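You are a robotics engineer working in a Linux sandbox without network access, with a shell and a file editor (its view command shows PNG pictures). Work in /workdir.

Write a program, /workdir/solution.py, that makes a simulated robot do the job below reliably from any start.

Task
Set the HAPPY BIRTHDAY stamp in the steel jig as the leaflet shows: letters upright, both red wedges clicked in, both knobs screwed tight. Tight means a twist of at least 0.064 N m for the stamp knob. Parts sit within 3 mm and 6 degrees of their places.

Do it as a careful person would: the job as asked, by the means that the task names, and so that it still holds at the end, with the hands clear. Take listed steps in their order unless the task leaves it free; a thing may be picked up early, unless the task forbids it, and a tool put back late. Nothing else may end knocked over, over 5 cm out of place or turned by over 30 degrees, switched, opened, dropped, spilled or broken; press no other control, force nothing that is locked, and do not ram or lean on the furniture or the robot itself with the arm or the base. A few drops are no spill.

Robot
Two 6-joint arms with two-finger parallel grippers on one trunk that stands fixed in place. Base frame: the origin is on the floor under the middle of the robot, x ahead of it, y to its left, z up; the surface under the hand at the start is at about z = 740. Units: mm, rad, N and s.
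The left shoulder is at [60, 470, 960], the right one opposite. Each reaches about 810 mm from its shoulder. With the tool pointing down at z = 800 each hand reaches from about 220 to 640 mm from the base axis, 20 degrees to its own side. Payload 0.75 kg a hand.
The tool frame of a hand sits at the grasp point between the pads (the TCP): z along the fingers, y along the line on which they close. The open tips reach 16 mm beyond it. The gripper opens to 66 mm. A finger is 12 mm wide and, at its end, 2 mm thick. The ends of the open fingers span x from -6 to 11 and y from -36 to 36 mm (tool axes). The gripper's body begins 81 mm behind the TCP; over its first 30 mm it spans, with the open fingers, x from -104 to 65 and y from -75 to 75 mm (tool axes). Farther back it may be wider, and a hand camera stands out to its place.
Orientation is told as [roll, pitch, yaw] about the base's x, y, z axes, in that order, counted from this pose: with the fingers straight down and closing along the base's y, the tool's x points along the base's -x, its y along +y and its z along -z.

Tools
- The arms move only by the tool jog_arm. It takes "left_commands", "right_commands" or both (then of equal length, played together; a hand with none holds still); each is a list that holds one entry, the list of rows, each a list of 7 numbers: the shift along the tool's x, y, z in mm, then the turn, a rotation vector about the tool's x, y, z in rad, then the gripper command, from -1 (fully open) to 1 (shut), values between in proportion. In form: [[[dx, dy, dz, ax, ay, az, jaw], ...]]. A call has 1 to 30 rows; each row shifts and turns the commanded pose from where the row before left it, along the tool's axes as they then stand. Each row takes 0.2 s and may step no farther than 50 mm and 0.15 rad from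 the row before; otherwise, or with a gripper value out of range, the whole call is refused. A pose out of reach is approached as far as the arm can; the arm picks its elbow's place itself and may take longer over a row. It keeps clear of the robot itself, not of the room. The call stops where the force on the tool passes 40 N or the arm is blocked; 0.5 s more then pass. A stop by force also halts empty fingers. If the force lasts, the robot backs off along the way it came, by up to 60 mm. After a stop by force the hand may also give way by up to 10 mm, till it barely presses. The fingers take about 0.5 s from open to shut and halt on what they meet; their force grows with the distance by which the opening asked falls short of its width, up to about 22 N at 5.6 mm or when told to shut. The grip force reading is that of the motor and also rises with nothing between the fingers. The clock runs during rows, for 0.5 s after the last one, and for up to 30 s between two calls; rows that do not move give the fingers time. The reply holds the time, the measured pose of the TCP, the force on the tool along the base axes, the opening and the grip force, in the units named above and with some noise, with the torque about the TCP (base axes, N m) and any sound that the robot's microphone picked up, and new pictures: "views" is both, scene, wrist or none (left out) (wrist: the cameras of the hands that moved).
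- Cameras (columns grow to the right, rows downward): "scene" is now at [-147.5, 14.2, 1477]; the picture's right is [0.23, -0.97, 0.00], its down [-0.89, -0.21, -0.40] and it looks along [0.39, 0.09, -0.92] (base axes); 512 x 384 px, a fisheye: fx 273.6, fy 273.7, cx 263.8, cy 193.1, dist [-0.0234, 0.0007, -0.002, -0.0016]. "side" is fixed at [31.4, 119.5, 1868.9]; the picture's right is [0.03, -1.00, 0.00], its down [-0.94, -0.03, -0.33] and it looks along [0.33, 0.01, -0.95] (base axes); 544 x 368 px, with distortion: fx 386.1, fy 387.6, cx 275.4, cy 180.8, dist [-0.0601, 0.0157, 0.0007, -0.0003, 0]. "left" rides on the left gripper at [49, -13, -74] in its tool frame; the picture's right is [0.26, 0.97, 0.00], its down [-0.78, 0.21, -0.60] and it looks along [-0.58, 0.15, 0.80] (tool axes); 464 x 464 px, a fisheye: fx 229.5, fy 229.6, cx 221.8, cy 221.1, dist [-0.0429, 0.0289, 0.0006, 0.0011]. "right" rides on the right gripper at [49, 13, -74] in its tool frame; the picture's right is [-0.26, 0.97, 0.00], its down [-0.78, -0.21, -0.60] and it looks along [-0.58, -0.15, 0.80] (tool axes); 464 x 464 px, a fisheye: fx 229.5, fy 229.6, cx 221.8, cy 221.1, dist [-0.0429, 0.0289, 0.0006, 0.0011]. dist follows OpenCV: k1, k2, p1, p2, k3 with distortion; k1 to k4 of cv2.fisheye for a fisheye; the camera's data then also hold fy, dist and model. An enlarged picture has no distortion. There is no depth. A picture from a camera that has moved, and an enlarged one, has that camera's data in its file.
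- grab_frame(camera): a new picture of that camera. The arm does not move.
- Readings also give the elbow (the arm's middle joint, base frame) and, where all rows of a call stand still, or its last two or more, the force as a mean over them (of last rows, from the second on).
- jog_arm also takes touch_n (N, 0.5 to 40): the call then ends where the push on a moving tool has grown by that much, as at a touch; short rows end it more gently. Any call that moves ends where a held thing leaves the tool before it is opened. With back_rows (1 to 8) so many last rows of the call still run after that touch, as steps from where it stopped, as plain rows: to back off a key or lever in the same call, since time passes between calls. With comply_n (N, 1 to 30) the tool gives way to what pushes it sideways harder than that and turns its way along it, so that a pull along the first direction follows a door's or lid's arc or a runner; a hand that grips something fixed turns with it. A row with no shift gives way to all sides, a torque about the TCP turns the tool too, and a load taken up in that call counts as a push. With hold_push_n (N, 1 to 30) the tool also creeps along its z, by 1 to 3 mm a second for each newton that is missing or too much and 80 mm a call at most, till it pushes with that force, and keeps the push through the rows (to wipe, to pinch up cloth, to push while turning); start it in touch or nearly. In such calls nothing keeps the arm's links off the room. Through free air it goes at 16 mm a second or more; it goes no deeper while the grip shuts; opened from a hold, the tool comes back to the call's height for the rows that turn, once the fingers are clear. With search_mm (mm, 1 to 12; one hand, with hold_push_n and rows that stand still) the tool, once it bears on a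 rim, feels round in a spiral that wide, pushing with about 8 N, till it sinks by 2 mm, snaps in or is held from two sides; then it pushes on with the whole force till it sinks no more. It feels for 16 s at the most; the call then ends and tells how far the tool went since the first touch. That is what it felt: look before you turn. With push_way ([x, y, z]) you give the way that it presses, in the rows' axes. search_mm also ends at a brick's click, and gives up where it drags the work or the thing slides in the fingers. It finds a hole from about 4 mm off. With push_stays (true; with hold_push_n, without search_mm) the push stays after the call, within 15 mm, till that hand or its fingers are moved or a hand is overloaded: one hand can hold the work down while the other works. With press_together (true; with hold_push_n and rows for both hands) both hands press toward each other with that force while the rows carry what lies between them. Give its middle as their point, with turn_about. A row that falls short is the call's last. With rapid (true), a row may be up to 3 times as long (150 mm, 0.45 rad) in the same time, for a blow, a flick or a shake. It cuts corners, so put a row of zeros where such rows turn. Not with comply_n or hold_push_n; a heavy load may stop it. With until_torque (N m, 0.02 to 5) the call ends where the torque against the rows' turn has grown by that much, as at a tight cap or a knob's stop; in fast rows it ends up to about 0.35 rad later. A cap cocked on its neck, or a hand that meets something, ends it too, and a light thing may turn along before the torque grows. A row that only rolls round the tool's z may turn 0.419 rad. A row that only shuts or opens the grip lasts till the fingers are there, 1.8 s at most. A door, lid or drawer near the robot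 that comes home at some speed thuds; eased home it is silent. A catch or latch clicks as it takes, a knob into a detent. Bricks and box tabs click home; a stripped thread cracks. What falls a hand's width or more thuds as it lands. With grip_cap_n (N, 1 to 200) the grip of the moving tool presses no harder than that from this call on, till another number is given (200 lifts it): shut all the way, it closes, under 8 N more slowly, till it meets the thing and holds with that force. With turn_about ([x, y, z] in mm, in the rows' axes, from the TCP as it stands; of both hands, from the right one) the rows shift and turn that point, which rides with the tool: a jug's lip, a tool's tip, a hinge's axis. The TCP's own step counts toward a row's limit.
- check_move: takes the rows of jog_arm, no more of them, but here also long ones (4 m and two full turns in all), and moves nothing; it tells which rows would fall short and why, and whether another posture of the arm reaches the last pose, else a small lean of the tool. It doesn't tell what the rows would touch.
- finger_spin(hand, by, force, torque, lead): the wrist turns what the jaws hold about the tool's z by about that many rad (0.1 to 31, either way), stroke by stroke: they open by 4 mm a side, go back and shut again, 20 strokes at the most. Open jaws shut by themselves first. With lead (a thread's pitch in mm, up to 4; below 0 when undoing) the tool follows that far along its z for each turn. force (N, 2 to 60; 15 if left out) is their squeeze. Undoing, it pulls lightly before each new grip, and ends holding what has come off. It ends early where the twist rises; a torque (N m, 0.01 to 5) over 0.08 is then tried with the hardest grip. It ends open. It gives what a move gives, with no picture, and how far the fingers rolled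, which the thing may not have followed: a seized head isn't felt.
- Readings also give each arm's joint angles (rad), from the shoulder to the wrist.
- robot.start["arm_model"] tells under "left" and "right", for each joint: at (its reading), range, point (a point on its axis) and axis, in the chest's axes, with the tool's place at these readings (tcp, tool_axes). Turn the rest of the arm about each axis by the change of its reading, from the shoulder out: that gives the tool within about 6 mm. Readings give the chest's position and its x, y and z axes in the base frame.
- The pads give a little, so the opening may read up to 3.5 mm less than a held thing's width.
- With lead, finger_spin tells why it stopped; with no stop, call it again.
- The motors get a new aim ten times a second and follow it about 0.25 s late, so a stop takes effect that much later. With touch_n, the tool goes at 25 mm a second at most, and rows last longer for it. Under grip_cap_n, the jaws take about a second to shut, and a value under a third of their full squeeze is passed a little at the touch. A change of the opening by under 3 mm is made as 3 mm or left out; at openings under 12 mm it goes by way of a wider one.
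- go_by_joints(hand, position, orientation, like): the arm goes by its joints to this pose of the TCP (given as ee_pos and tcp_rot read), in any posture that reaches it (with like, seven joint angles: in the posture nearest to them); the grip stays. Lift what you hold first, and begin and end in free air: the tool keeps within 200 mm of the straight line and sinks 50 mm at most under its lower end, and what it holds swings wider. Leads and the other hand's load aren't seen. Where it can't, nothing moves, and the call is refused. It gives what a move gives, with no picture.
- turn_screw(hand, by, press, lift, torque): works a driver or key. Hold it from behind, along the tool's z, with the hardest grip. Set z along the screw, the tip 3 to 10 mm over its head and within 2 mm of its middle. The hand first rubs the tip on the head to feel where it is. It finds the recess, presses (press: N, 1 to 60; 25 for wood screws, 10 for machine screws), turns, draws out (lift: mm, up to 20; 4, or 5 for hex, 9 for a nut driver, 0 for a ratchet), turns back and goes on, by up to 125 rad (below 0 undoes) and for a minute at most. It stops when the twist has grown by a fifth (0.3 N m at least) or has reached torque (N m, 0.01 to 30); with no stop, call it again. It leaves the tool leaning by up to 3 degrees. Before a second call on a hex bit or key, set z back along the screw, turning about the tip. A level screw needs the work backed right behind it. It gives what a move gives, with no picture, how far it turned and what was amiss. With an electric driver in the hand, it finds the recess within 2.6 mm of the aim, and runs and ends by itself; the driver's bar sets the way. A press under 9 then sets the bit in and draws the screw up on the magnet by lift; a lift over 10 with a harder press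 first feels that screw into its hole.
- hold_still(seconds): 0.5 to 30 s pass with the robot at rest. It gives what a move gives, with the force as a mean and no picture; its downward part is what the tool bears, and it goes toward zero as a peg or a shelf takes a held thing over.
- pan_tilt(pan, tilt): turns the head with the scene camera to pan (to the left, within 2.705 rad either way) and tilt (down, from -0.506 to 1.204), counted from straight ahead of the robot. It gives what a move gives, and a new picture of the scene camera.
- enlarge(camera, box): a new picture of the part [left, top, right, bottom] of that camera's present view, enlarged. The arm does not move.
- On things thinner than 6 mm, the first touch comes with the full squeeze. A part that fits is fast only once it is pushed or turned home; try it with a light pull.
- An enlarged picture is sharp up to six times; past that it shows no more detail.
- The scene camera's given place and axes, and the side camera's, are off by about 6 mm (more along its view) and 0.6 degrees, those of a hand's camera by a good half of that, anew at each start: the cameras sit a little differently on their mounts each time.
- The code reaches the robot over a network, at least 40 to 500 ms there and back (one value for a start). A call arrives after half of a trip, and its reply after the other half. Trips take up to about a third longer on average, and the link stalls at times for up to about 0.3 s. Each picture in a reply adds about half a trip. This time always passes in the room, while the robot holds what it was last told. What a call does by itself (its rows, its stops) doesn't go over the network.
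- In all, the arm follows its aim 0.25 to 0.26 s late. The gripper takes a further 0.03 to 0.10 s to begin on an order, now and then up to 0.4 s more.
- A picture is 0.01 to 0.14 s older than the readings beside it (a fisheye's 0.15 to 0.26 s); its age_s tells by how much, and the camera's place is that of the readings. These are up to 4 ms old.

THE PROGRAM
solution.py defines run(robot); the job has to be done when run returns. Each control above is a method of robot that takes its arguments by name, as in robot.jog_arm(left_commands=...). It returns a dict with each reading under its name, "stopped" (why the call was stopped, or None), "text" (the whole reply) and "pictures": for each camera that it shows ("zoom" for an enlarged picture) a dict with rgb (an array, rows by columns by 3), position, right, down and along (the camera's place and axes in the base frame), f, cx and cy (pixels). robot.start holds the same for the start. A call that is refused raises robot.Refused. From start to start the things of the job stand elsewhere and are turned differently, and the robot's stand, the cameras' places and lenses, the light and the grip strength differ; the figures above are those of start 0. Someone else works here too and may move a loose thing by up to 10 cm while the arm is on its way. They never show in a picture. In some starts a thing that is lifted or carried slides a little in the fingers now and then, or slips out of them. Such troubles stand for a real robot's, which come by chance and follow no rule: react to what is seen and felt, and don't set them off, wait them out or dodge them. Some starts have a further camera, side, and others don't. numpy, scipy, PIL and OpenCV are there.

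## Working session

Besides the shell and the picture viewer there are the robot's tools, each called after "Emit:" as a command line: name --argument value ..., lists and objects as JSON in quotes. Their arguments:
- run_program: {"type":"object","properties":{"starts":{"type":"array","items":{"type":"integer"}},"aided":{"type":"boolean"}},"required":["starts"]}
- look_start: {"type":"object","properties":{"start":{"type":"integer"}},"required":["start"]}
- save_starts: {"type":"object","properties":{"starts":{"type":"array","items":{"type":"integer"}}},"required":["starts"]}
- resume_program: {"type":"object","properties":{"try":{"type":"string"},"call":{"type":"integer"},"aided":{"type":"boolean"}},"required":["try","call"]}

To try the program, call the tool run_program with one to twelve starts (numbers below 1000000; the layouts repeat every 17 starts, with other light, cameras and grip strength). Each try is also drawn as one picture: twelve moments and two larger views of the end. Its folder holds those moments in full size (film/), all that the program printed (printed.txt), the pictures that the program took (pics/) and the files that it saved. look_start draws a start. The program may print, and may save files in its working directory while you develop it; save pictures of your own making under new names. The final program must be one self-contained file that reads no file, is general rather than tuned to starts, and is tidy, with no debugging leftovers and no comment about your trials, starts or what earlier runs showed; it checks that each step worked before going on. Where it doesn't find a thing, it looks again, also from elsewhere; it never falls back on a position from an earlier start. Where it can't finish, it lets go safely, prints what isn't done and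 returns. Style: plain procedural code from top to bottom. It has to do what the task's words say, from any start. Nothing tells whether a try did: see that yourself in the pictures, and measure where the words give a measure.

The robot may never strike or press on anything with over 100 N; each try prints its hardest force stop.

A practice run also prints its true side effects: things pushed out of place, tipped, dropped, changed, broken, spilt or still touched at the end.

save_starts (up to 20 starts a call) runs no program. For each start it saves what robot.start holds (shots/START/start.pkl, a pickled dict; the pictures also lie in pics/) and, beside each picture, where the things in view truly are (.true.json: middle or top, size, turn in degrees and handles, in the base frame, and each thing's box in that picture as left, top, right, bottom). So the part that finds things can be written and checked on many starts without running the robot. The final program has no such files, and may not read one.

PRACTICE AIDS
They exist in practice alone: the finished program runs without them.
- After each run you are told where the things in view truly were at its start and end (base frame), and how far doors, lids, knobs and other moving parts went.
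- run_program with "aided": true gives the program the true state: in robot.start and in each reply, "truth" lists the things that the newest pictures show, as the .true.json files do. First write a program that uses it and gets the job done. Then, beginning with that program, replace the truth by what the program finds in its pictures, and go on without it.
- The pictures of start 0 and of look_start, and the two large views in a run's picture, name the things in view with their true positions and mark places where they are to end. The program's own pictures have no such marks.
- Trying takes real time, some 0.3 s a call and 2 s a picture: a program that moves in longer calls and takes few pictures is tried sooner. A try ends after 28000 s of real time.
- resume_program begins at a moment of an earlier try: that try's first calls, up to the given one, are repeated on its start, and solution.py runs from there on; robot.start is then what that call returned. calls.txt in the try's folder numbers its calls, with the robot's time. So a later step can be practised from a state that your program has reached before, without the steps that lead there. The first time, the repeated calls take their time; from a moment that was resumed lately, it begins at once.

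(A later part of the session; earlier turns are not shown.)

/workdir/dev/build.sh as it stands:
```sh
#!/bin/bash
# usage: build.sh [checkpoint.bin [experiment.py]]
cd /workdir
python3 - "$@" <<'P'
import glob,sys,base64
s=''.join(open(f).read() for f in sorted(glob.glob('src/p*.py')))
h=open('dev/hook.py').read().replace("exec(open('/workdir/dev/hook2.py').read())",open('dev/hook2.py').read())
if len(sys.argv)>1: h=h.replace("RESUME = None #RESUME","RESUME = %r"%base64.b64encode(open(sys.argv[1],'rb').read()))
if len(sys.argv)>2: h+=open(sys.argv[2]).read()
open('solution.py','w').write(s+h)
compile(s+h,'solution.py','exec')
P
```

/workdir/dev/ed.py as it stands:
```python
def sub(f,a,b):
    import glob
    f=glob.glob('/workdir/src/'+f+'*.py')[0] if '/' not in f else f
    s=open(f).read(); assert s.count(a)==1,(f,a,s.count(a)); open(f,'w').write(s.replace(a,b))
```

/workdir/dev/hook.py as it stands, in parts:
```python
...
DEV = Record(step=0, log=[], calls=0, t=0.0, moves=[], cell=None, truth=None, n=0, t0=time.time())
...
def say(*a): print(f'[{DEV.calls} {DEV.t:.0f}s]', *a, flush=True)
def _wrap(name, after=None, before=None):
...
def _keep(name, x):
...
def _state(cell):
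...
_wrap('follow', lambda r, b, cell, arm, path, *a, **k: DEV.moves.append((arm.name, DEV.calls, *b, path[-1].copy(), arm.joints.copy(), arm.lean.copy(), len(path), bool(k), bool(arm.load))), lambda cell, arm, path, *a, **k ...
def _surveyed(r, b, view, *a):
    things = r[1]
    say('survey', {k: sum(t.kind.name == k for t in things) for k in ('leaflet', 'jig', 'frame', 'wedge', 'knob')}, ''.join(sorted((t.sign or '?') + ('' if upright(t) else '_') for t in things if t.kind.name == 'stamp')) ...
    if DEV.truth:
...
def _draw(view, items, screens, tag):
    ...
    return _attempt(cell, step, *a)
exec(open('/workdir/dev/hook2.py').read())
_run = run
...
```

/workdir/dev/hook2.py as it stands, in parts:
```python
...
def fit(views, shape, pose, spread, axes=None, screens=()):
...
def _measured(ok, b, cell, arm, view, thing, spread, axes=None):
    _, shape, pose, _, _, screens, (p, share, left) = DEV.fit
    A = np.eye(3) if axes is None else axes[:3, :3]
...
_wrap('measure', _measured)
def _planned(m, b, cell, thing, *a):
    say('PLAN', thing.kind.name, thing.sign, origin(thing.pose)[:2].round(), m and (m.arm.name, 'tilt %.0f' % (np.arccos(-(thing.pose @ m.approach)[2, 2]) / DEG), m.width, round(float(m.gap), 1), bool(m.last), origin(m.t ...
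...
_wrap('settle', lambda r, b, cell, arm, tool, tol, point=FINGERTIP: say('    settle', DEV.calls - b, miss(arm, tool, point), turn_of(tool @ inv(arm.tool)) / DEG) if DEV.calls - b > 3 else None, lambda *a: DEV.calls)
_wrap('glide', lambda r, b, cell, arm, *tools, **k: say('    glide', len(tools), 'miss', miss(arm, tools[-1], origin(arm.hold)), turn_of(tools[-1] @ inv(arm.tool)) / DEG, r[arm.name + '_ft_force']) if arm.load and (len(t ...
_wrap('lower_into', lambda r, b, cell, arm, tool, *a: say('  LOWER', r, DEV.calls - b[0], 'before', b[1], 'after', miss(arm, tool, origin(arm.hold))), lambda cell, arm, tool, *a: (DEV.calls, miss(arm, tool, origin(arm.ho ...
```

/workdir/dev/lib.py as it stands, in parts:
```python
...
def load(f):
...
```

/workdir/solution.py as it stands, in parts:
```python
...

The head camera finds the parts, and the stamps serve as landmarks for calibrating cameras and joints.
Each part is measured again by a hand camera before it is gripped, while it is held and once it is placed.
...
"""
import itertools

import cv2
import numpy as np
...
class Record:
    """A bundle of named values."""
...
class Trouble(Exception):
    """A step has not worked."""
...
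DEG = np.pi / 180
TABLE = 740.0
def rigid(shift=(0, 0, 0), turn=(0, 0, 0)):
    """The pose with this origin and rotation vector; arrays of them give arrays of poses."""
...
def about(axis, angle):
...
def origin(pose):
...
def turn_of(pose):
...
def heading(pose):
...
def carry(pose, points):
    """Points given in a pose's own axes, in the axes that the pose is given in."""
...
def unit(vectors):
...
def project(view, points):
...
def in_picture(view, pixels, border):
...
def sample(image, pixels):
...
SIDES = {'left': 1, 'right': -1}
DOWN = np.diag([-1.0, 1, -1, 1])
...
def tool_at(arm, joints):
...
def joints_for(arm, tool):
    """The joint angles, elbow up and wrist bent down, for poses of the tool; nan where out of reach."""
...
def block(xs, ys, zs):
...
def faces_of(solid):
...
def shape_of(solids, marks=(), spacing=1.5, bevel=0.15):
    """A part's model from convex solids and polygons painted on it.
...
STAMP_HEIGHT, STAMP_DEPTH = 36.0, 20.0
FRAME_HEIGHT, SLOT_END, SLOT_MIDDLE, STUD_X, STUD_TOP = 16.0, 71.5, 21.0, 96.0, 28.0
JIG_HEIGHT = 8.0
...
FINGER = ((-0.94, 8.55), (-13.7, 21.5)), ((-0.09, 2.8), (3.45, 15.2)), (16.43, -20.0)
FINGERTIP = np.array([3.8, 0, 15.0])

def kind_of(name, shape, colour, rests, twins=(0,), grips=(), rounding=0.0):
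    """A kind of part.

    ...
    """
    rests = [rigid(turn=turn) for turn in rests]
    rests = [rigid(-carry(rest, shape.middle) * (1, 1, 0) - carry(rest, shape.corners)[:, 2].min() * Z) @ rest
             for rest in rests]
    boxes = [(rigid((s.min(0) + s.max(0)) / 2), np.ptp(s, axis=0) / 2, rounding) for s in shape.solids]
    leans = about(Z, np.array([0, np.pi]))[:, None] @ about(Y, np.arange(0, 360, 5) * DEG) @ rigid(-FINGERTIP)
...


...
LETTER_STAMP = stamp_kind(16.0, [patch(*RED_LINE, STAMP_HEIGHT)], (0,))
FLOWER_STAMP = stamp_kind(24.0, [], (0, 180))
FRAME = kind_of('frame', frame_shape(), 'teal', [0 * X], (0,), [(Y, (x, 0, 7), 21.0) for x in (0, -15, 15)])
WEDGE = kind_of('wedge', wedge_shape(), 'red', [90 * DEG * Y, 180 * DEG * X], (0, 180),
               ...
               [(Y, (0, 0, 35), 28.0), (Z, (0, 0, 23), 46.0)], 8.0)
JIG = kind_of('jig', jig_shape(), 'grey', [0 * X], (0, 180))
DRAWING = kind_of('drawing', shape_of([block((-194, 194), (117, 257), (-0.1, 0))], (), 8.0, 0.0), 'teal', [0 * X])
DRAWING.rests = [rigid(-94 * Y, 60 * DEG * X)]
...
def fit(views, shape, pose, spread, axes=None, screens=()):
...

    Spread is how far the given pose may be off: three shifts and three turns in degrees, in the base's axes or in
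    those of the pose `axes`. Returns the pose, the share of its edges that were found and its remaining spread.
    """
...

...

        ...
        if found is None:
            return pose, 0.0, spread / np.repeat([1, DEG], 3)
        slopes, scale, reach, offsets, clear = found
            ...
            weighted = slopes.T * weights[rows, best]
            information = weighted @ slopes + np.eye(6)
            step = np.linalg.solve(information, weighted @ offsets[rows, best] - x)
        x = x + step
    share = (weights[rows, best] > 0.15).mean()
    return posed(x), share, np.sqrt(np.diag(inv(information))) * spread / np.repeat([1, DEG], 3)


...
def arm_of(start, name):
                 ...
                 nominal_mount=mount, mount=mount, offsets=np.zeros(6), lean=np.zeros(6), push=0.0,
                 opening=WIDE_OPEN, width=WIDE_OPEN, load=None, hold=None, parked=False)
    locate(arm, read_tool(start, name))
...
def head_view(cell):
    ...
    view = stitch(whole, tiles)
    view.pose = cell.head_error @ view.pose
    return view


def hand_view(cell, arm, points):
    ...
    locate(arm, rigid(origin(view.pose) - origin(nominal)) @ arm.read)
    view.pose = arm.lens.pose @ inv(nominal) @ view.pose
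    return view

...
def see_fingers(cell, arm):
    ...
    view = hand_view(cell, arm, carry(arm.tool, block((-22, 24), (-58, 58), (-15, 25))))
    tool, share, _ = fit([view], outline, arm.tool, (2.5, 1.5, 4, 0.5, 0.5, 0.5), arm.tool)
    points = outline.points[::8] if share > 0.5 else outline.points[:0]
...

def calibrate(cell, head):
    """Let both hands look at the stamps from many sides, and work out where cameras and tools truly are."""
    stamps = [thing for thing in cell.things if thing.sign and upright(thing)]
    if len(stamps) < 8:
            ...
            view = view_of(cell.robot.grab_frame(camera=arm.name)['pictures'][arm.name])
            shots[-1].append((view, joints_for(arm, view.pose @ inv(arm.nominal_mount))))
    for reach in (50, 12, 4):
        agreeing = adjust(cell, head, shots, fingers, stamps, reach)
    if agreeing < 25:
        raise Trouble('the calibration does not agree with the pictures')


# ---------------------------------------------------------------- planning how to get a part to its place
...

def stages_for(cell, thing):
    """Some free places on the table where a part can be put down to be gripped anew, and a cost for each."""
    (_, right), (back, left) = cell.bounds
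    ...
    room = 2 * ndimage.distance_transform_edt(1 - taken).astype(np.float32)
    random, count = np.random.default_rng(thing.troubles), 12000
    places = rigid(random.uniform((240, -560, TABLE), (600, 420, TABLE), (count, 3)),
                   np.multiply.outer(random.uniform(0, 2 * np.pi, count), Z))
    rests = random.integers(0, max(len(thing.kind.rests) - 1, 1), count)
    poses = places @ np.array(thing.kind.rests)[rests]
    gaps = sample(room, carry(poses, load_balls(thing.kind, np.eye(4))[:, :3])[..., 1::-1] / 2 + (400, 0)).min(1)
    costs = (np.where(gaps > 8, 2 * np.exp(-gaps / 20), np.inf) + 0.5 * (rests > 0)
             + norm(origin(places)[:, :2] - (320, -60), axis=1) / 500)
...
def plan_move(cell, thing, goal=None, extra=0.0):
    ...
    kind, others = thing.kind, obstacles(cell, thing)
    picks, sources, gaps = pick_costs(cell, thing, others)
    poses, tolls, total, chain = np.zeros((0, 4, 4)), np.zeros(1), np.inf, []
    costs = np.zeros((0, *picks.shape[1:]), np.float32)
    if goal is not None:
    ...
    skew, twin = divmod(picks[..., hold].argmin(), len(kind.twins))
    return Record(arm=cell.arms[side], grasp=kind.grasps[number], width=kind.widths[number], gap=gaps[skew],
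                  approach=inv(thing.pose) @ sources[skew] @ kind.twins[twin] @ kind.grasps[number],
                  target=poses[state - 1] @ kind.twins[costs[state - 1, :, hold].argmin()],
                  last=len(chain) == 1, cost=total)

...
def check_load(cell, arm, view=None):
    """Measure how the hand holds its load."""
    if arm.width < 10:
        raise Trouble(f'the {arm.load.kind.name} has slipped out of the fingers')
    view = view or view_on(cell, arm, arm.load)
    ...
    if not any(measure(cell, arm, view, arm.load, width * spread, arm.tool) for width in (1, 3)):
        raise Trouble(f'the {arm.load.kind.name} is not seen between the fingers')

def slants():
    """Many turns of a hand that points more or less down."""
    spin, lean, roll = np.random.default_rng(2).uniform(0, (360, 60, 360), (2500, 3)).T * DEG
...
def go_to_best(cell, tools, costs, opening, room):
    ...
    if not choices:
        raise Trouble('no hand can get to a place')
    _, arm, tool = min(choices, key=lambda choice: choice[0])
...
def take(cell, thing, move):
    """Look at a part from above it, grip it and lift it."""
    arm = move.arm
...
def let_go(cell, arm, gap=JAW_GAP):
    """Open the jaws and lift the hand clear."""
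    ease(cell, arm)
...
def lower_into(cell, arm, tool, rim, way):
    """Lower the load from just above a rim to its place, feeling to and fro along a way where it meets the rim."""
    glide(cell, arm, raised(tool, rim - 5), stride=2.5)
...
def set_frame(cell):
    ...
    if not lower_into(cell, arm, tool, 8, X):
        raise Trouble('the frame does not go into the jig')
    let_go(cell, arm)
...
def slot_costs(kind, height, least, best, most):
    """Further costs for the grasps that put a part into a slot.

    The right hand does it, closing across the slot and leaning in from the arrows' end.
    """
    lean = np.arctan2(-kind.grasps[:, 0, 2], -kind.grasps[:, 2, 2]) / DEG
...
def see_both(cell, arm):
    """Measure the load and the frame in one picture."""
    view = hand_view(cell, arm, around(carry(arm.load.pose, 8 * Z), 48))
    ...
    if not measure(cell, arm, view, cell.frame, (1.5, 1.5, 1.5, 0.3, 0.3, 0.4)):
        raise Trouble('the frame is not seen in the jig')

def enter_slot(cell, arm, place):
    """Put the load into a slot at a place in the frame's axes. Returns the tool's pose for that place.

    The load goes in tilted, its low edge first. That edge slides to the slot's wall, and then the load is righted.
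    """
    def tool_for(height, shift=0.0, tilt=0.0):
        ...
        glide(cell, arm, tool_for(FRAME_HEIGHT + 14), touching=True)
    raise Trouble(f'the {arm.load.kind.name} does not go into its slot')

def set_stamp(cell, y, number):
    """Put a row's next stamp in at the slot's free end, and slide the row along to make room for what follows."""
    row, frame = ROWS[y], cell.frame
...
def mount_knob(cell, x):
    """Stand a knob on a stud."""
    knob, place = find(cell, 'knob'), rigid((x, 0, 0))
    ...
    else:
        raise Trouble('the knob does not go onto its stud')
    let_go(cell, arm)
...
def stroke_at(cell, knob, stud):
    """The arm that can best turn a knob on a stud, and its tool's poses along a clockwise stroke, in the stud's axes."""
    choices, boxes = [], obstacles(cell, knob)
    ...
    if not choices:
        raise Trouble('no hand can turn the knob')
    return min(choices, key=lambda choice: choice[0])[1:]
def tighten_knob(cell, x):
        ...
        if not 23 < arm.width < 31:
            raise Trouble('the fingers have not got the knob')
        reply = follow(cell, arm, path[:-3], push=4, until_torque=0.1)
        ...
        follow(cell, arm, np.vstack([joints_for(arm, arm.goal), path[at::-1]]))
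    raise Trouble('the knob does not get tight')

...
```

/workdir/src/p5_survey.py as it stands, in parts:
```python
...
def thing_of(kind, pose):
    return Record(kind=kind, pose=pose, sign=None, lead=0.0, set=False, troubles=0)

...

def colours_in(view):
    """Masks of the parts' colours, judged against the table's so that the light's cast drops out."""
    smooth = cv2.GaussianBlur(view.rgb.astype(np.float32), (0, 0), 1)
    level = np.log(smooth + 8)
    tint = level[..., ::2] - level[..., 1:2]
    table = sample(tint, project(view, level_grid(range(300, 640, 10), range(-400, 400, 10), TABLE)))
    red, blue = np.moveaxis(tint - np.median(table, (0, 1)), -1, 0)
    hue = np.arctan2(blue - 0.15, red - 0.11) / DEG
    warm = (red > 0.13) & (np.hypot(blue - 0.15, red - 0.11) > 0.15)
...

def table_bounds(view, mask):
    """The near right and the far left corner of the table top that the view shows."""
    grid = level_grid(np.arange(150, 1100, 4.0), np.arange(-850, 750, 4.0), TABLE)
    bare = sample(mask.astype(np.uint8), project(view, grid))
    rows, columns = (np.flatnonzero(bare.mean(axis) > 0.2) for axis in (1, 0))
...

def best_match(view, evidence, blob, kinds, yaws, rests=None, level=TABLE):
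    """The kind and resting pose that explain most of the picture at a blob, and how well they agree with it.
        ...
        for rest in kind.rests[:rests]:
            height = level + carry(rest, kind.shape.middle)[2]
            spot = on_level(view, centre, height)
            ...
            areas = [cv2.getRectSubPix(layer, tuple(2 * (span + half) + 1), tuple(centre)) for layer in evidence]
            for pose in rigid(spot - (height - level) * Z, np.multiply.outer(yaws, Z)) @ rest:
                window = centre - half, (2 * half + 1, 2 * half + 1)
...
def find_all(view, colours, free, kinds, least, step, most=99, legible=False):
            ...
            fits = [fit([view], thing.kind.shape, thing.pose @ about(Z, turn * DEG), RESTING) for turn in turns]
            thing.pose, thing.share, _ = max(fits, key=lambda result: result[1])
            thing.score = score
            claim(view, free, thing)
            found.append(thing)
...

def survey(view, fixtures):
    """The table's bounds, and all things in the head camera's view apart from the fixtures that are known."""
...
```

```bash
cd /workdir && python3 - <<'P'
exec(open('dev/lib.py').read())
L=pickle.load(open('runs/022_start0/log.pkl','rb'))
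prev=None;out=[]
for c,name,kw,r in L:
    if name=='jog_arm' and c>770:
        n='right' if 'right_commands' in kw else 'left'
        rows=np.array(kw[n+'_commands'][0]); T=read_tool(r,n)
        roll=rows[:,5].sum()
        if abs(roll)>0.2: out.append('%d%s %+.1f %s %+.2f'%(c,n[0],roll,'STOP' if r['stopped'] else 'shut' if r[n+'_width']<30 else 'open',-T[:3,2]@r[n+'_moment']))
for i in range(0,len(out),5): print('  |  '.join(out[i:i+5]))
P
python3 dev/t_log.py runs/022_start0 1063 1072 | cut -c1-200; python3 dev/t_log.py runs/022_start0 875 882 | cut -c1-200
```

```text
771r +3.2 open +0.06  |  773l -1.6 open -0.01  |  779l +2.6 shut +0.05  |  782l -2.6 open -0.04  |  787l +2.6 shut +0.04
790l -2.6 open -0.03  |  795l +2.6 shut +0.04  |  798l -2.6 open -0.02  |  803l +2.6 shut +0.04  |  806l -2.6 open -0.03
811l +2.6 shut +0.07  |  814l -2.6 open -0.05  |  818l +2.6 STOP -0.06  |  819l +0.3 shut +0.00  |  822l -0.5 open -0.00
826l +2.6 shut +0.07  |  829l -2.6 open -0.04  |  833l +2.6 STOP -0.00  |  834l +0.3 shut +0.04  |  837l -0.7 open -0.04
842l +2.6 shut +0.06  |  845l -2.6 open -0.06  |  851l +2.6 shut +0.09  |  854l -2.6 open -0.04  |  858l +2.6 STOP -0.04
859l +0.3 shut +0.01  |  862l -1.1 open -0.01  |  867l +2.6 shut +0.03  |  870l -2.6 open -0.08  |  877l +2.6 shut +0.02
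880l -2.6 open -0.03  |  884l +2.6 shut +0.04  |  887l -2.6 open -0.01  |  891l +2.6 shut +0.02  |  894l -2.6 open -0.05
898l +2.6 STOP -0.03  |  899l +0.3 shut +0.03  |  902l -0.7 open -0.04  |  905l +2.2 open -0.07  |  915l +2.4 open -0.03
924l -3.0 open +0.00  |  925r -1.7 open +0.05  |  934r +3.1 shut -0.06  |  953r -3.5 open -0.01  |  958r +2.6 shut +0.06
961r -2.6 open -0.01  |  965r +2.6 shut +0.01  |  968r -2.6 open -0.01  |  972r +2.6 shut +0.03  |  975r -2.6 open +0.06
979r +2.6 shut +0.06  |  982r -2.6 open -0.06  |  988r +2.6 shut +0.04  |  991r -2.6 open -0.05  |  995r +2.6 STOP -0.06
996r +0.3 shut +0.01  |  999r -0.6 open +0.04  |  1003r +2.6 shut +0.06  |  1006r -2.6 open -0.00  |  1010r +2.6 shut +0.01
1013r -2.6 open +0.02  |  1017r +2.6 shut +0.11  |  1020r -2.6 open +0.06  |  1024r +2.6 shut +0.05  |  1027r -2.6 open +0.02
1031r +2.6 shut +0.03  |  1034r -2.6 open -0.04  |  1038r +2.6 shut +0.08  |  1041r -2.6 open -0.06  |  1045r +2.6 shut +0.02
1048r -2.6 open +0.03  |  1052r +2.6 shut +0.05  |  1055r -2.6 open +0.00  |  1059r +2.6 shut +0.10  |  1062r -2.6 open -0.01
1066r +2.6 STOP -0.16  |  1067r +0.3 shut +0.32  |  1070r -0.6 open -0.07  |  1073r +2.2 open +0.02
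1064 2238.7 r 3 aim+ [ -3.1  -1.6 -18.8] moved [0.3 2.  0. ] z 812.4 F [-11.2, -10.6, 1.5] w 44.4  
1065 2240.4 r 4 aim+ [0. 0. 0.] moved [-0.5 -0.4  0. ] z 812.4 F [1.9, 0.0, 7.6] w 26.4  
1066 2242.6 r 28 aim+ [ 8.2 -5.1 12.4] moved [ 0.9  0.6 -0.4] z 812.0 F [-2.4, -1.5, 1.5] w 26.4 stopped in row 4 (right hand): the torque grew by the amount asked; the commanded pose is now the measu
1067 2244.3 r 5 aim+ [ -1.   -1.7 -10.9] moved [ 0.5  0.2 -0.7] z 811.3 F [-11.7, -10.5, 5.0] w 26.7  
1068 2245.9 r 4 aim+ [ 2.1  3.2 14.4] moved [0.  0.  0.1] z 811.4 F [6.1, 4.7, -0.6] w 26.7  
1069 2247.6 r 4 aim+ [0. 0. 0.] moved [-0.1  0.   0. ] z 811.4 F [5.2, 6.4, 0.0] w 43.8  
1070 2250.1 r 9 aim+ [-0.2  1.   9.4] moved [-1.1 -0.8  0.6] z 812.0 F [12.4, 10.9, -3.9] w 43.8  
1072 2252.4 r 6 aim+ [ 2.3 -0.3 27.5] moved [ 0.5 -1.1 24.2] z 836.2 F [0.7, -0.5, -6.2] w 43.8  
875 1734.9 l 3 aim+ [ 1.5  1.5 -9.1] moved [ 1.5 -1.3  2.6] z 813.2 F [-15.2, 14.2, 1.2] w 44.1  
876 1736.6 l 4 aim+ [0. 0. 0.] moved [ 0.5 -0.4  0.7] z 813.9 F [6.6, -8.1, 6.0] w 26.7  
877 1745.3 l 28 aim+ [-0.1 -7.6  1. ] moved [ 1.  -3.8 -1.3] z 812.6 F [-11.1, 13.0, 2.0] w 26.7  {'until_torque': 0.1}
878 1746.8 l 4 aim+ [2.4 1.1 8.7] moved [ 0.3 -0.2  2. ] z 814.6 F [-7.7, 6.6, -3.3] w 26.7  
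879 1748.9 l 4 aim+ [0. 0. 0.] moved [-0.5  0.   0.2] z 814.8 F [-1.7, 1.6, -0.1] w 43.5  
880 1755.4 l 29 aim+ [ 0.3  2.2 11.4] moved [1.8 5.8 1.7] z 816.5 F [18.5, -17.3, -3.1] w 43.5  
882 1757.2 l 3 aim+ [-3.4 -1.1 -3.5] moved [-3.7 -1.3 -3.8] z 812.7 F [16.0, -17.5, -2.1] w 43.5  
```

```bash
cd /workdir && for d in runs/008_* runs/009_*; do echo $d $(stat -c %y $d/printed.txt | cut -c12-19) $(stat -c %y $d/log.pkl | cut -c12-19) $(tail -1 $d/printed.txt | cut -c1-60); done; nproc; df -h /workdir | tail -1; du -sh runs; grep -E "PLAN|TROUBLE|survey" runs/013_start0/printed.txt | cut -c1-150 | head -30; python3 dev/t_plan.py 2>&1 | head -5; cat dev/t_plan.py dev/t_block.py dev/t_b2.py
```

```text
runs/008_start17 16:44:59 16:45:16
runs/008_start18 16:44:51 16:45:11
runs/008_start19 16:44:51 16:45:10
runs/008_start20 16:44:40 16:45:04
runs/008_start21 16:44:51 16:45:12
runs/008_start22 16:44:40 16:44:58
runs/008_start23 16:44:40 16:44:59
runs/008_start24 16:44:50 16:45:10
runs/008_start25 16:44:40 16:44:59
runs/009_start26 16:45:57 16:46:15
runs/009_start27 16:45:57 16:46:15
runs/009_start28 16:45:56 16:46:16
runs/009_start29 16:46:11 16:46:31
runs/009_start30 16:46:09 16:46:27
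runs/009_start31 16:46:08 16:46:27
runs/009_start32 16:46:10 16:46:27
runs/009_start33 16:45:57 16:46:14
2
/dev/vda        252G  2.8G   79G   4% /
1.1G	runs
[10 7s] survey {'leaflet': 1, 'jig': 1, 'frame': 1, 'wedge': 2, 'knob': 2} **AABDEHHIKLPPRTYY (array([ 226., -654.]), array([930., 566.]))
[71 146s] survey {'leaflet': 1, 'jig': 1, 'frame': 1, 'wedge': 2, 'knob': 2} **AABDEHHIKLPPRTYY (array([ 222., -646.]), array([930., 578.]))
[71 146s] PLAN frame None [ 588. -186.] ('right', 'tilt 10', np.float64(21.0), 4.5, True, array([453., -35.]), 4.7)
[95 198s] PLAN stamp * [ 476. -266.] ('right', 'tilt 15', np.float64(20.0), 4.5, True, array([474., -87.]), 3.3)
[117 238s] PLAN stamp H [ 318. -452.] ('right', 'tilt 15', np.float64(20.0), 4.5, True, array([474., -91.]), 3.5)
[138 276s] PLAN stamp A [ 309. -365.] ('right', 'tilt 15', np.float64(20.0), 4.5, True, array([474., -91.]), 3.3)
[161 315s] PLAN stamp P [461. 259.] ('left', 'tilt 0', np.float64(20.0), 4.5, False, array([300.,  44.]), 5.8)
[180 352s] PLAN stamp P [300.  44.] ('right', 'tilt 15', np.float64(20.0), 4.5, True, array([474., -91.]), 3.4)
[203 397s] PLAN stamp P [342. -81.] ('right', 'tilt 15', np.float64(20.0), 4.5, True, array([475., -91.]), 3.4)
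[226 437s] PLAN stamp Y [515. 236.] ('left', 'tilt 5', np.float64(16.0), 4.5, False, array([300.,  44.]), 5.8)
[246 476s] PLAN stamp Y [300.  44.] ('right', 'tilt 15', np.float64(20.0), 4.5, True, array([475., -91.]), 3.4)
[272 526s] PLAN stamp * [555.  83.] ('left', 'tilt 25', np.float64(20.0), 4.5, False, array([300.,  44.]), 6.5)
[293 573s] PLAN stamp * [300.  44.] ('right', 'tilt 15', np.float64(20.0), 4.5, True, array([475., -87.]), 3.4)
17 9s f:R10 Y:L40R15(8) w:R40 w:R0R45(9) k:R31 k:L35R51
18 6s f:R20 w:R45 w:R45 k:L46 k:L31
19 9s f:R0 w:R10R45(10) w:R15R45(11) k:L31 k:R35R46
20 7s f:R5 P:L40R15(7) w:R45 w:R40 k:L46 k:L31
21 5s f:R0 w:R45 w:R45 k:L46 k:R35R46
exec(open('dev/lib.py').read())
LAY=pickle.load(open('dev/layouts.pkl','rb')); S=pickle.load(open('shots/0/start.pkl','rb'))
K={'frame':FRAME,'jig':JIG,'wedge':WEDGE,'knob':KNOB,'leaflet':LEAFLET}
def slot_extra(kind,lo,hi,best):
    g=kind.grasps; lean=np.arctan2(-g[:,0,2],-g[:,2,2])/DEG
    ok=(np.abs(g[:,1,1])>.9)&(lean>=lo)&(lean<=hi)&(abs(carry(g,FINGERTIP)[:,2]-(28 if kind is WEDGE else 23))<1)&((g[:,0,0]>0)|(kind is WEDGE))
    return np.array([np.full(len(g),np.inf),np.where(ok,((lean-best)/25)**2,np.inf)])
for s,(b,L) in LAY.items():
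    if len(sys.argv)>1 and str(s) not in sys.argv[1:]: continue
    things=[]
    for n,sg,p in L:
        if n=='stamp' and sg is None: sg='*'
        t=thing_of(K.get(n) or (FLOWER_STAMP if sg=='*' else LETTER_STAMP),p); t.sign=sg; things.append(t)
    cell=Record(arms=[arm_of(S,n) for n in SIDES],things=things,bounds=b)
    jig=[t for t in things if t.kind is JIG][0]; F=jig.pose@rigid(8*Z)
    jobs=[('frame',None,F)]+[('stamp',c,F@rigid((54,y,0))) for row,y in (('*HAPPY*',21),('BIRTHDAY',-21)) for c in row]+[('wedge',None,F@rigid((64,y,0))) for y in(21,-21)]+[('knob',None,F@rigid((x,0,20))) for x in(-96,96)]
    out=[]; t0=time.time(); placed={21:-71.5,-21:-71.5}
    for n,sg,goal in jobs:
        c=[t for t in things if t.kind.name==n and t.sign==sg and not t.set]; kind=c[0].kind
        extra=slot_extra(kind,14,45,24) if n=='stamp' else slot_extra(kind,20,60,45) if n=='wedge' else np.zeros((2,len(kind.grasps)))
        if n=='stamp': goal=goal@rigid((-4*(sg=='*'),0,0))
        ms=[(plan_move(cell,t,goal,extra),t) for t in c]; m,t=min(ms,key=lambda m:m[0].cost if m[0] else 99)
        d=''
        if m is None: d='FAIL%s'%origin(t.pose)[:2].round()
        else:
            cost=m.cost
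            for k in range(5):
                tl=t.pose@m.approach; d+=m.arm.name[0].upper()+'%.0f'%(np.arccos(-tl[2,2])/DEG)+('~%.0f'%((m.gap-4.5)/12/DEG) if m.gap>4.6 else '')
                if m.last: break
                t.pose=m.target; m=plan_move(cell,t,goal,extra)
            if cost>7: d+='(%.0f)'%cost
        t.pose=goal; t.set=True
        if n=='stamp':
            y=int(round((inv(F)@goal)[1,3])); w=24 if sg=='*' else 16; t.pose=F@rigid((placed[y]+w/2,y,0)); placed[y]+=w
        out.append((sg or n[0])+':'+d) if ('(' in d or 'FAIL' in d or '~' in d or n!='stamp') else 0
    print(s,'%.0fs'%(time.time()-t0),' '.join(out),flush=True)
exec(open('dev/lay.py').read())
for s,x,y in [(19,610,-187),(24,641,-23),(25,232,-456),(26,653,30),(26,655,-26),(26,571,-60),(28,623,-10),(29,672,-279),(32,488,-187),(30,577,-47)]:
    cell=cell_of(s); t=min([t for t in cell.things if t.kind.name not in('jig','leaflet')],key=lambda t:norm(origin(t.pose)[:2]-(x,y))); allt=cell.things
    def best(things):
        cell.things=things; c=pick_costs(cell,t,obstacles(cell,t))[0]; k=np.unravel_index(c.argmin(),c.shape)
        g=t.pose@t.kind.twins[k[1]]@t.kind.grasps[k[2]%len(t.kind.grasps)]
        return '%.1f(%s%.0f s%d)'%(c.min(),'LR'[k[2]//len(t.kind.grasps)],np.arccos(-g[2,2])/DEG,k[0]) if np.isfinite(c.min()) else 'inf'
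    fixed=[u for u in allt if u.kind.name in('jig','leaflet') or u.sign in list('KLE')]
    print(s,t.kind.name,t.sign,middle_of(t)[:2].round(),'axis %.0f'%(np.arctan2(*(t.pose[1::-1,2] if not upright(t) else t.pose[1::-1,0]))/DEG),'| start',best(allt),'| fixed only',best(fixed),'| nothing',best([]),[(u.sign or u.kind.name,(middle_of(u)-middle_of(t))[:2].round().tolist()) for u in allt if u is not t and norm((middle_of(u)-middle_of(t))[:2])<110])
exec(open('dev/lay.py').read())
for s,x,y in [(24,641,-23),(26,653,30)]:
    cell=cell_of(s); t=min([t for t in cell.things if t.kind.name not in('jig','leaflet')],key=lambda t:norm(origin(t.pose)[:2]-(x,y)))
    print(cell.bounds, origin(t.pose))
    for arm in cell.arms:
        tools=t.pose@t.kind.grasps; J=joints_for(arm,tools); ok=np.isfinite(J).all(1)&(tools[:,2,2]<-.5)
        cell.things=[]
        for k in np.flatnonzero(ok)[:8]: print(arm.name,k,'%.0f'%(np.arccos(-tools[k,2,2])/DEG),J[k],joints_for(arm,hover(tools[k])),arm_clearance(arm,J[k][None],29,obstacles(cell)))
```

```bash
cd /workdir && cp -r src /tmp/src_v1 && python3 - <<'P'
exec(open('dev/ed.py').read())
sub('p1','import itertools\n','import itertools\nfrom collections import Counter\n')
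# models
sub('p2','''def kind_of(name''','''def resting(shape, turn):
    """The pose, turned like another, in which a shape touches the level z = 0 with its middle over the origin."""
    turn = rigid(-origin(turn)) @ turn
    return rigid(-carry(turn, shape.middle) * (1, 1, 0) - carry(turn, shape.corners)[:, 2].min() * Z) @ turn


def kind_of(name''')
sub('p2','''    rests = [rigid(turn=turn) for turn in rests]
    rests = [rigid(-carry(rest, shape.middle) * (1, 1, 0) - carry(rest, shape.corners)[:, 2].min() * Z) @ rest
             for rest in rests]
''','''    rests = [resting(shape, rigid(turn=turn)) for turn in rests]
''')
sub('p2','''DRAWING = kind_of(''','''FINISHED = kind_of('finished', shape_of([block((-114, 114), (-40, 40), (0, 38)),
                                         block((-110, 110), (-14, 14), (38, 62))]), 'teal', [0 * X])
DRAWING = kind_of(''')
# survey
sub('p5','''set=False, troubles=0)''','''set=False, doubtful=False, examined=False)''')
sub('p5','''def colours_in(view):
    """Masks of the parts' colours, judged against the table's so that the light's cast drops out."""
    smooth = cv2.GaussianBlur(view.rgb.astype(np.float32), (0, 0), 1)
    level = np.log(smooth + 8)
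    tint = level[..., ::2] - level[..., 1:2]
    table = sample(tint, project(view, level_grid(range(300, 640, 10), range(-400, 400, 10), TABLE)))
    red, blue = np.moveaxis(tint - np.median(table, (0, 1)), -1, 0)
''','''def tints_of(rgb):
    """Red and blue against green, whatever the brightness."""
    level = np.log(rgb + 8.0)
    return level[..., ::2] - level[..., 1:2]


def table_tint(views):
    tints = []
    for view in views:
        pixels = project(view, level_grid(range(300, 640, 10), range(-400, 400, 10), TABLE))
        tints.append(tints_of(sample(view.rgb, pixels))[in_picture(view, pixels, 60)])
    return np.median(np.vstack(tints), 0)


def colours_in(view):
    """Masks of the parts' colours, judged against the table's so that the cast of light and camera drops out."""
    smooth = cv2.GaussianBlur(view.rgb.astype(np.float32), (0, 0), 1)
    red, blue = np.moveaxis(tints_of(smooth) - view.tint, -1, 0)
''')
sub('p5','''def table_bounds(view, mask):''','''def table_bounds(view):''')
sub('p5','''    bare = sample(mask.astype(np.uint8), project(view, grid))''','''    bare = sample(colours_in(view)['table'].astype(np.uint8), project(view, grid))''')
sub('p5','''def best_match(view, evidence, blob, kinds, yaws, rests=None, level=TABLE):''','''def best_match(view, evidence, blob, kinds, yaws, rests=None):''')
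sub('p5','''            height = level + carry(''','''            height = TABLE + carry(''')
sub('p5','''(height - level) * Z''','''(height - TABLE) * Z''')
sub('p5','''            thing.pose, thing.share, _ = max(fits, key=lambda result: result[1])
            thing.score = score
''','''            thing.pose = max(fits, key=lambda result: result[1])[0]
''')
s=open('src/p5_survey.py').read()
s=s[:s.index('def survey(')]+'''def survey(view, bounds, known):
    """All things that a view shows on the table, apart from those that are known."""
    colours, (low, high) = colours_in(view), bounds
    free = silhouette(view, [block(*zip(low + 3, high - 3), (TABLE,))], np.eye(4)) > 0
    kinds = [thing.kind for thing in known]
    things = [] if LEAFLET in kinds else list(filter(None, [find_leaflet(view, colours)]))
    for thing in known + things:
        if thing.kind not in (JIG, FRAME):
            claim(view, free, thing)
    if FRAME not in kinds:
        for frame in find_all(view, colours, free, [FRAME], 2000, 6, 1):
            arrows = carry(frame.pose, level_grid((-81, -80, -79, 79, 80, 81), (-22, -20, 20, 22), FRAME_HEIGHT))
            shine = sample(view.rgb, project(view, arrows))[..., 0]
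            if shine[:3].mean() > shine[3:].mean():
                frame.pose = frame.pose @ about(Z, np.pi)
            things.append(frame)
    things += find_all(view, colours, free, [WEDGE], 150, 12)
    things += find_all(view, colours, free, [KNOB], 150, 12)
    for legible in (True, False):
        things += find_all(view, colours, free, STAMPS, 80, 20, legible=legible)
    if JIG not in kinds:
        for jig in find_all(view, colours, free, [JIG], 8000, 6, 1):
            jig.pose = jig.pose @ JIG.twins[int(jig.pose[1, 0] > 0)]
            things.append(jig)
    return things
'''
open('src/p5_survey.py','w').write(s)
sub('p2','''FRAME = kind_of(''','''STAMPS = [LETTER_STAMP, FLOWER_STAMP]
FRAME = kind_of(''')
sub('p6','''load=None, hold=None, parked=False)''','''load=None, hold=None, parked=False, tint=None)''')
sub('p8','''    view.pose = cell.head_error @ view.pose
''','''    view.pose = cell.head_error @ view.pose
    view.tint = table_tint([view])
''')
sub('p8','''    view.pose = arm.lens.pose @ inv(nominal) @ view.pose
''','''    view.pose, view.tint = arm.lens.pose @ inv(nominal) @ view.pose, arm.tint
''')
sub('p8','''def calibrate(cell, head):
    """Let both hands look at the stamps from many sides, and work out where cameras and tools truly are."""
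    stamps =''','''def calibrate(cell):
    """Let both hands look at the stamps from many sides, and work out where cameras and tools truly are."""
    note(cell, cell.robot.pan_tilt(pan=0.0, tilt=0.87))
    head = head_view(cell)
    cell.bounds = table_bounds(head)
    cell.things = survey(head, cell.bounds, [])
    stamps =''')
sub('p8','''inv(arm.nominal_mount))))
''','''inv(arm.nominal_mount))))
        arm.tint = table_tint([view for view, _ in shots[-1]])
''')
sub('p8','''        raise Trouble('the calibration does not agree with the pictures')
''','''        raise Trouble('the calibration does not agree with the pictures')
    cell.bounds, cell.things = table_bounds(head), []
''')
# plan
sub('p9','''def stages_for(cell, thing):
    """Some free places on the table where a part can be put down to be gripped anew, and a cost for each."""''','''def stages_for(cell, thing, rests=None):
    """Some free places on the table where a part can be put down to be gripped anew, and a cost for each."""''')
sub('p9','''    random, count = np.random.default_rng(thing.troubles), 12000
''','''    random, count = cell.random, 12000
''')
sub('p9','''    rests = random.integers(0, max(len(thing.kind.rests) - 1, 1), count)
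    poses = places @ np.array(thing.kind.rests)[rests]
''','''    rests = np.array(rests or thing.kind.rests[:-1] or thing.kind.rests)
    chosen = random.integers(0, len(rests), count)
    poses = places @ rests[chosen]
''')
sub('p9','0.5 * (rests > 0)','0.5 * (chosen > 0)')
sub('p9','''    picks, sources, gaps = pick_costs(cell, thing, others)
''','''    picks, sources, gaps = pick_costs(cell, thing, others)
    picks += cell.random.uniform(0, max(cell.failures - 1, 0), picks.shape[-1] // 6).repeat(6)
''')
sub('p9','''    return Record(arm=cell.arms[side], grasp=kind.grasps[number], width=kind.widths[number], gap=gaps[skew],
''','''    return Record(thing=thing, arm=cell.arms[side], grasp=kind.grasps[number], width=kind.widths[number],
                  gap=gaps[skew], last=len(chain) == 1, cost=total,
''')
sub('p9','''.argmin()],
                  last=len(chain) == 1, cost=total)''','''.argmin()])''')
P
cat > src/pa_skills.py <<'P'


# ---------------------------------------------------------------- measuring with a hand's camera

def finger_faces(side):
    (tip_xs, root_xs), (tip_ys, root_ys), (tip_z, root_z) = FINGER
    root = block(root_xs, side * np.array(root_ys), (root_z,))
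    return [faces_of(np.vstack([root, end])) for end in (block(tip_xs, side * np.array(tip_ys), (tip_z,)),
                                                         block((-22, 33), (2 * side, 26 * side), (-62,)))]


FINGER_FACES = {side: finger_faces(side) for side in (-1, 1)}
ON_TABLE = (3, 3, 1, 0.4, 0.4, 5)
IN_HAND = (2, 0.4, 2, 0.7, 5, 0.7)


def apart(thing, other):
    return norm(middle_of(thing) - middle_of(other))


def end_for_end(thing):
    middle = thing.kind.shape.middle
    return thing.pose @ rigid(middle, np.pi * X) @ rigid(-middle)


def screens_near(cell, thing):
    return [(faces, other.pose, 0.3) for other in cell.things for faces in other.kind.shape.faces
            if other is not thing and not other.doubtful
            and apart(thing, other) < thing.kind.radius + other.kind.radius + 40]


def measure(cell, arm, view, thing, spread, axes=None):
    """Fit a thing's pose in a hand's view. Keeps it and returns the share of edges found if that is enough, else 0."""
    screens = [(faces, arm.tool @ rigid(side * arm.width / 2 * Y), 0.7)
               for side, solids in FINGER_FACES.items() for faces in solids]
    pose, share = fit([view], thing.kind.shape, thing.pose, spread, axes, screens + screens_near(cell, thing))
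    if share < 0.4:
        return 0.0
    thing.pose = pose
    if thing is arm.load:
        arm.hold = inv(arm.tool) @ pose
    return share


def view_on(cell, arm, thing):
    return hand_view(cell, arm, around(middle_of(thing), min(thing.kind.radius + 18, 90)))


def misread(view, thing):
    """Whether a view shows a stamp to have another sign, or to be turned another way, than it was taken to."""
    seen = thing_of(thing.kind, thing.pose)
    if thing.sign is None or not identify(view, seen, 2, 90) or seen.lead < 0.03:
        return False
    return seen.sign != thing.sign or (seen.sign != FLOWER and seen.pose[:3, 0] @ thing.pose[:3, 0] < 0.5)


def doubt(thing, reason):
    """Mark a part as one to be looked for anew, and give the trouble that this is."""
    thing.set, thing.doubtful, thing.examined = False, True, False
    return Trouble(f'the {thing.kind.name} {reason}')


def confirm(cell, arm, thing):
    """Measure a part before it is gripped, and make sure that it lies as the plan took it to."""
    view = view_on(cell, arm, thing)
    spread = np.multiply(ON_TABLE, (1, 1, 1, 1, 1, 0.3) if thing.kind is FRAME else 1)
    share = measure(cell, arm, view, thing, spread)
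    if thing.kind is WEDGE and not thing.examined:
        pose, thing.pose = thing.pose, end_for_end(thing)
        if measure(cell, arm, view, thing, spread) > max(share, 0.6):
            thing.examined = True
            raise Trouble('the wedge lies the other way round')
        thing.pose = pose
    if share < (0.4 if thing.examined else 0.55) or misread(view, thing):
        raise doubt(thing, 'is not as it was seen')


def see_load(cell, arm, view):
    """Measure how the hand holds its load."""
    spread = np.multiply(IN_HAND, (1, 1, 1, 1, 0.4, 1) if arm.load.kind is FRAME else 1)
    share = 0.0
    for width in (1, 3):
        before = arm.hold
        found = measure(cell, arm, view, arm.load, width * spread, arm.tool)
        arm.hold, share = (arm.hold, found) if found > share else (before, share)
        arm.load.pose = arm.tool @ arm.hold
        if share > 0.8:
            break
    return share


def check_load(cell, arm, view=None):
    if arm.width < 8:
        raise Trouble(f'the {arm.load.kind.name} has slipped out of the fingers')
    if not see_load(cell, arm, view or view_on(cell, arm, arm.load)):
        raise Trouble(f'the {arm.load.kind.name} is not seen between the fingers')


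def slants():
    """Many turns of a hand that points more or less down."""
    spin, lean, roll = np.random.default_rng(2).uniform(0, (360, 60, 360), (2500, 3)).T * DEG
    return about(Z, spin) @ about(Y, lean) @ about(Z, roll) @ DOWN


def go_to_best(cell, tools, costs):
    """Take an open hand to the cheapest of these poses that has room to spare. Returns its arm and the pose."""
    choices = []
    for arm in cell.arms:
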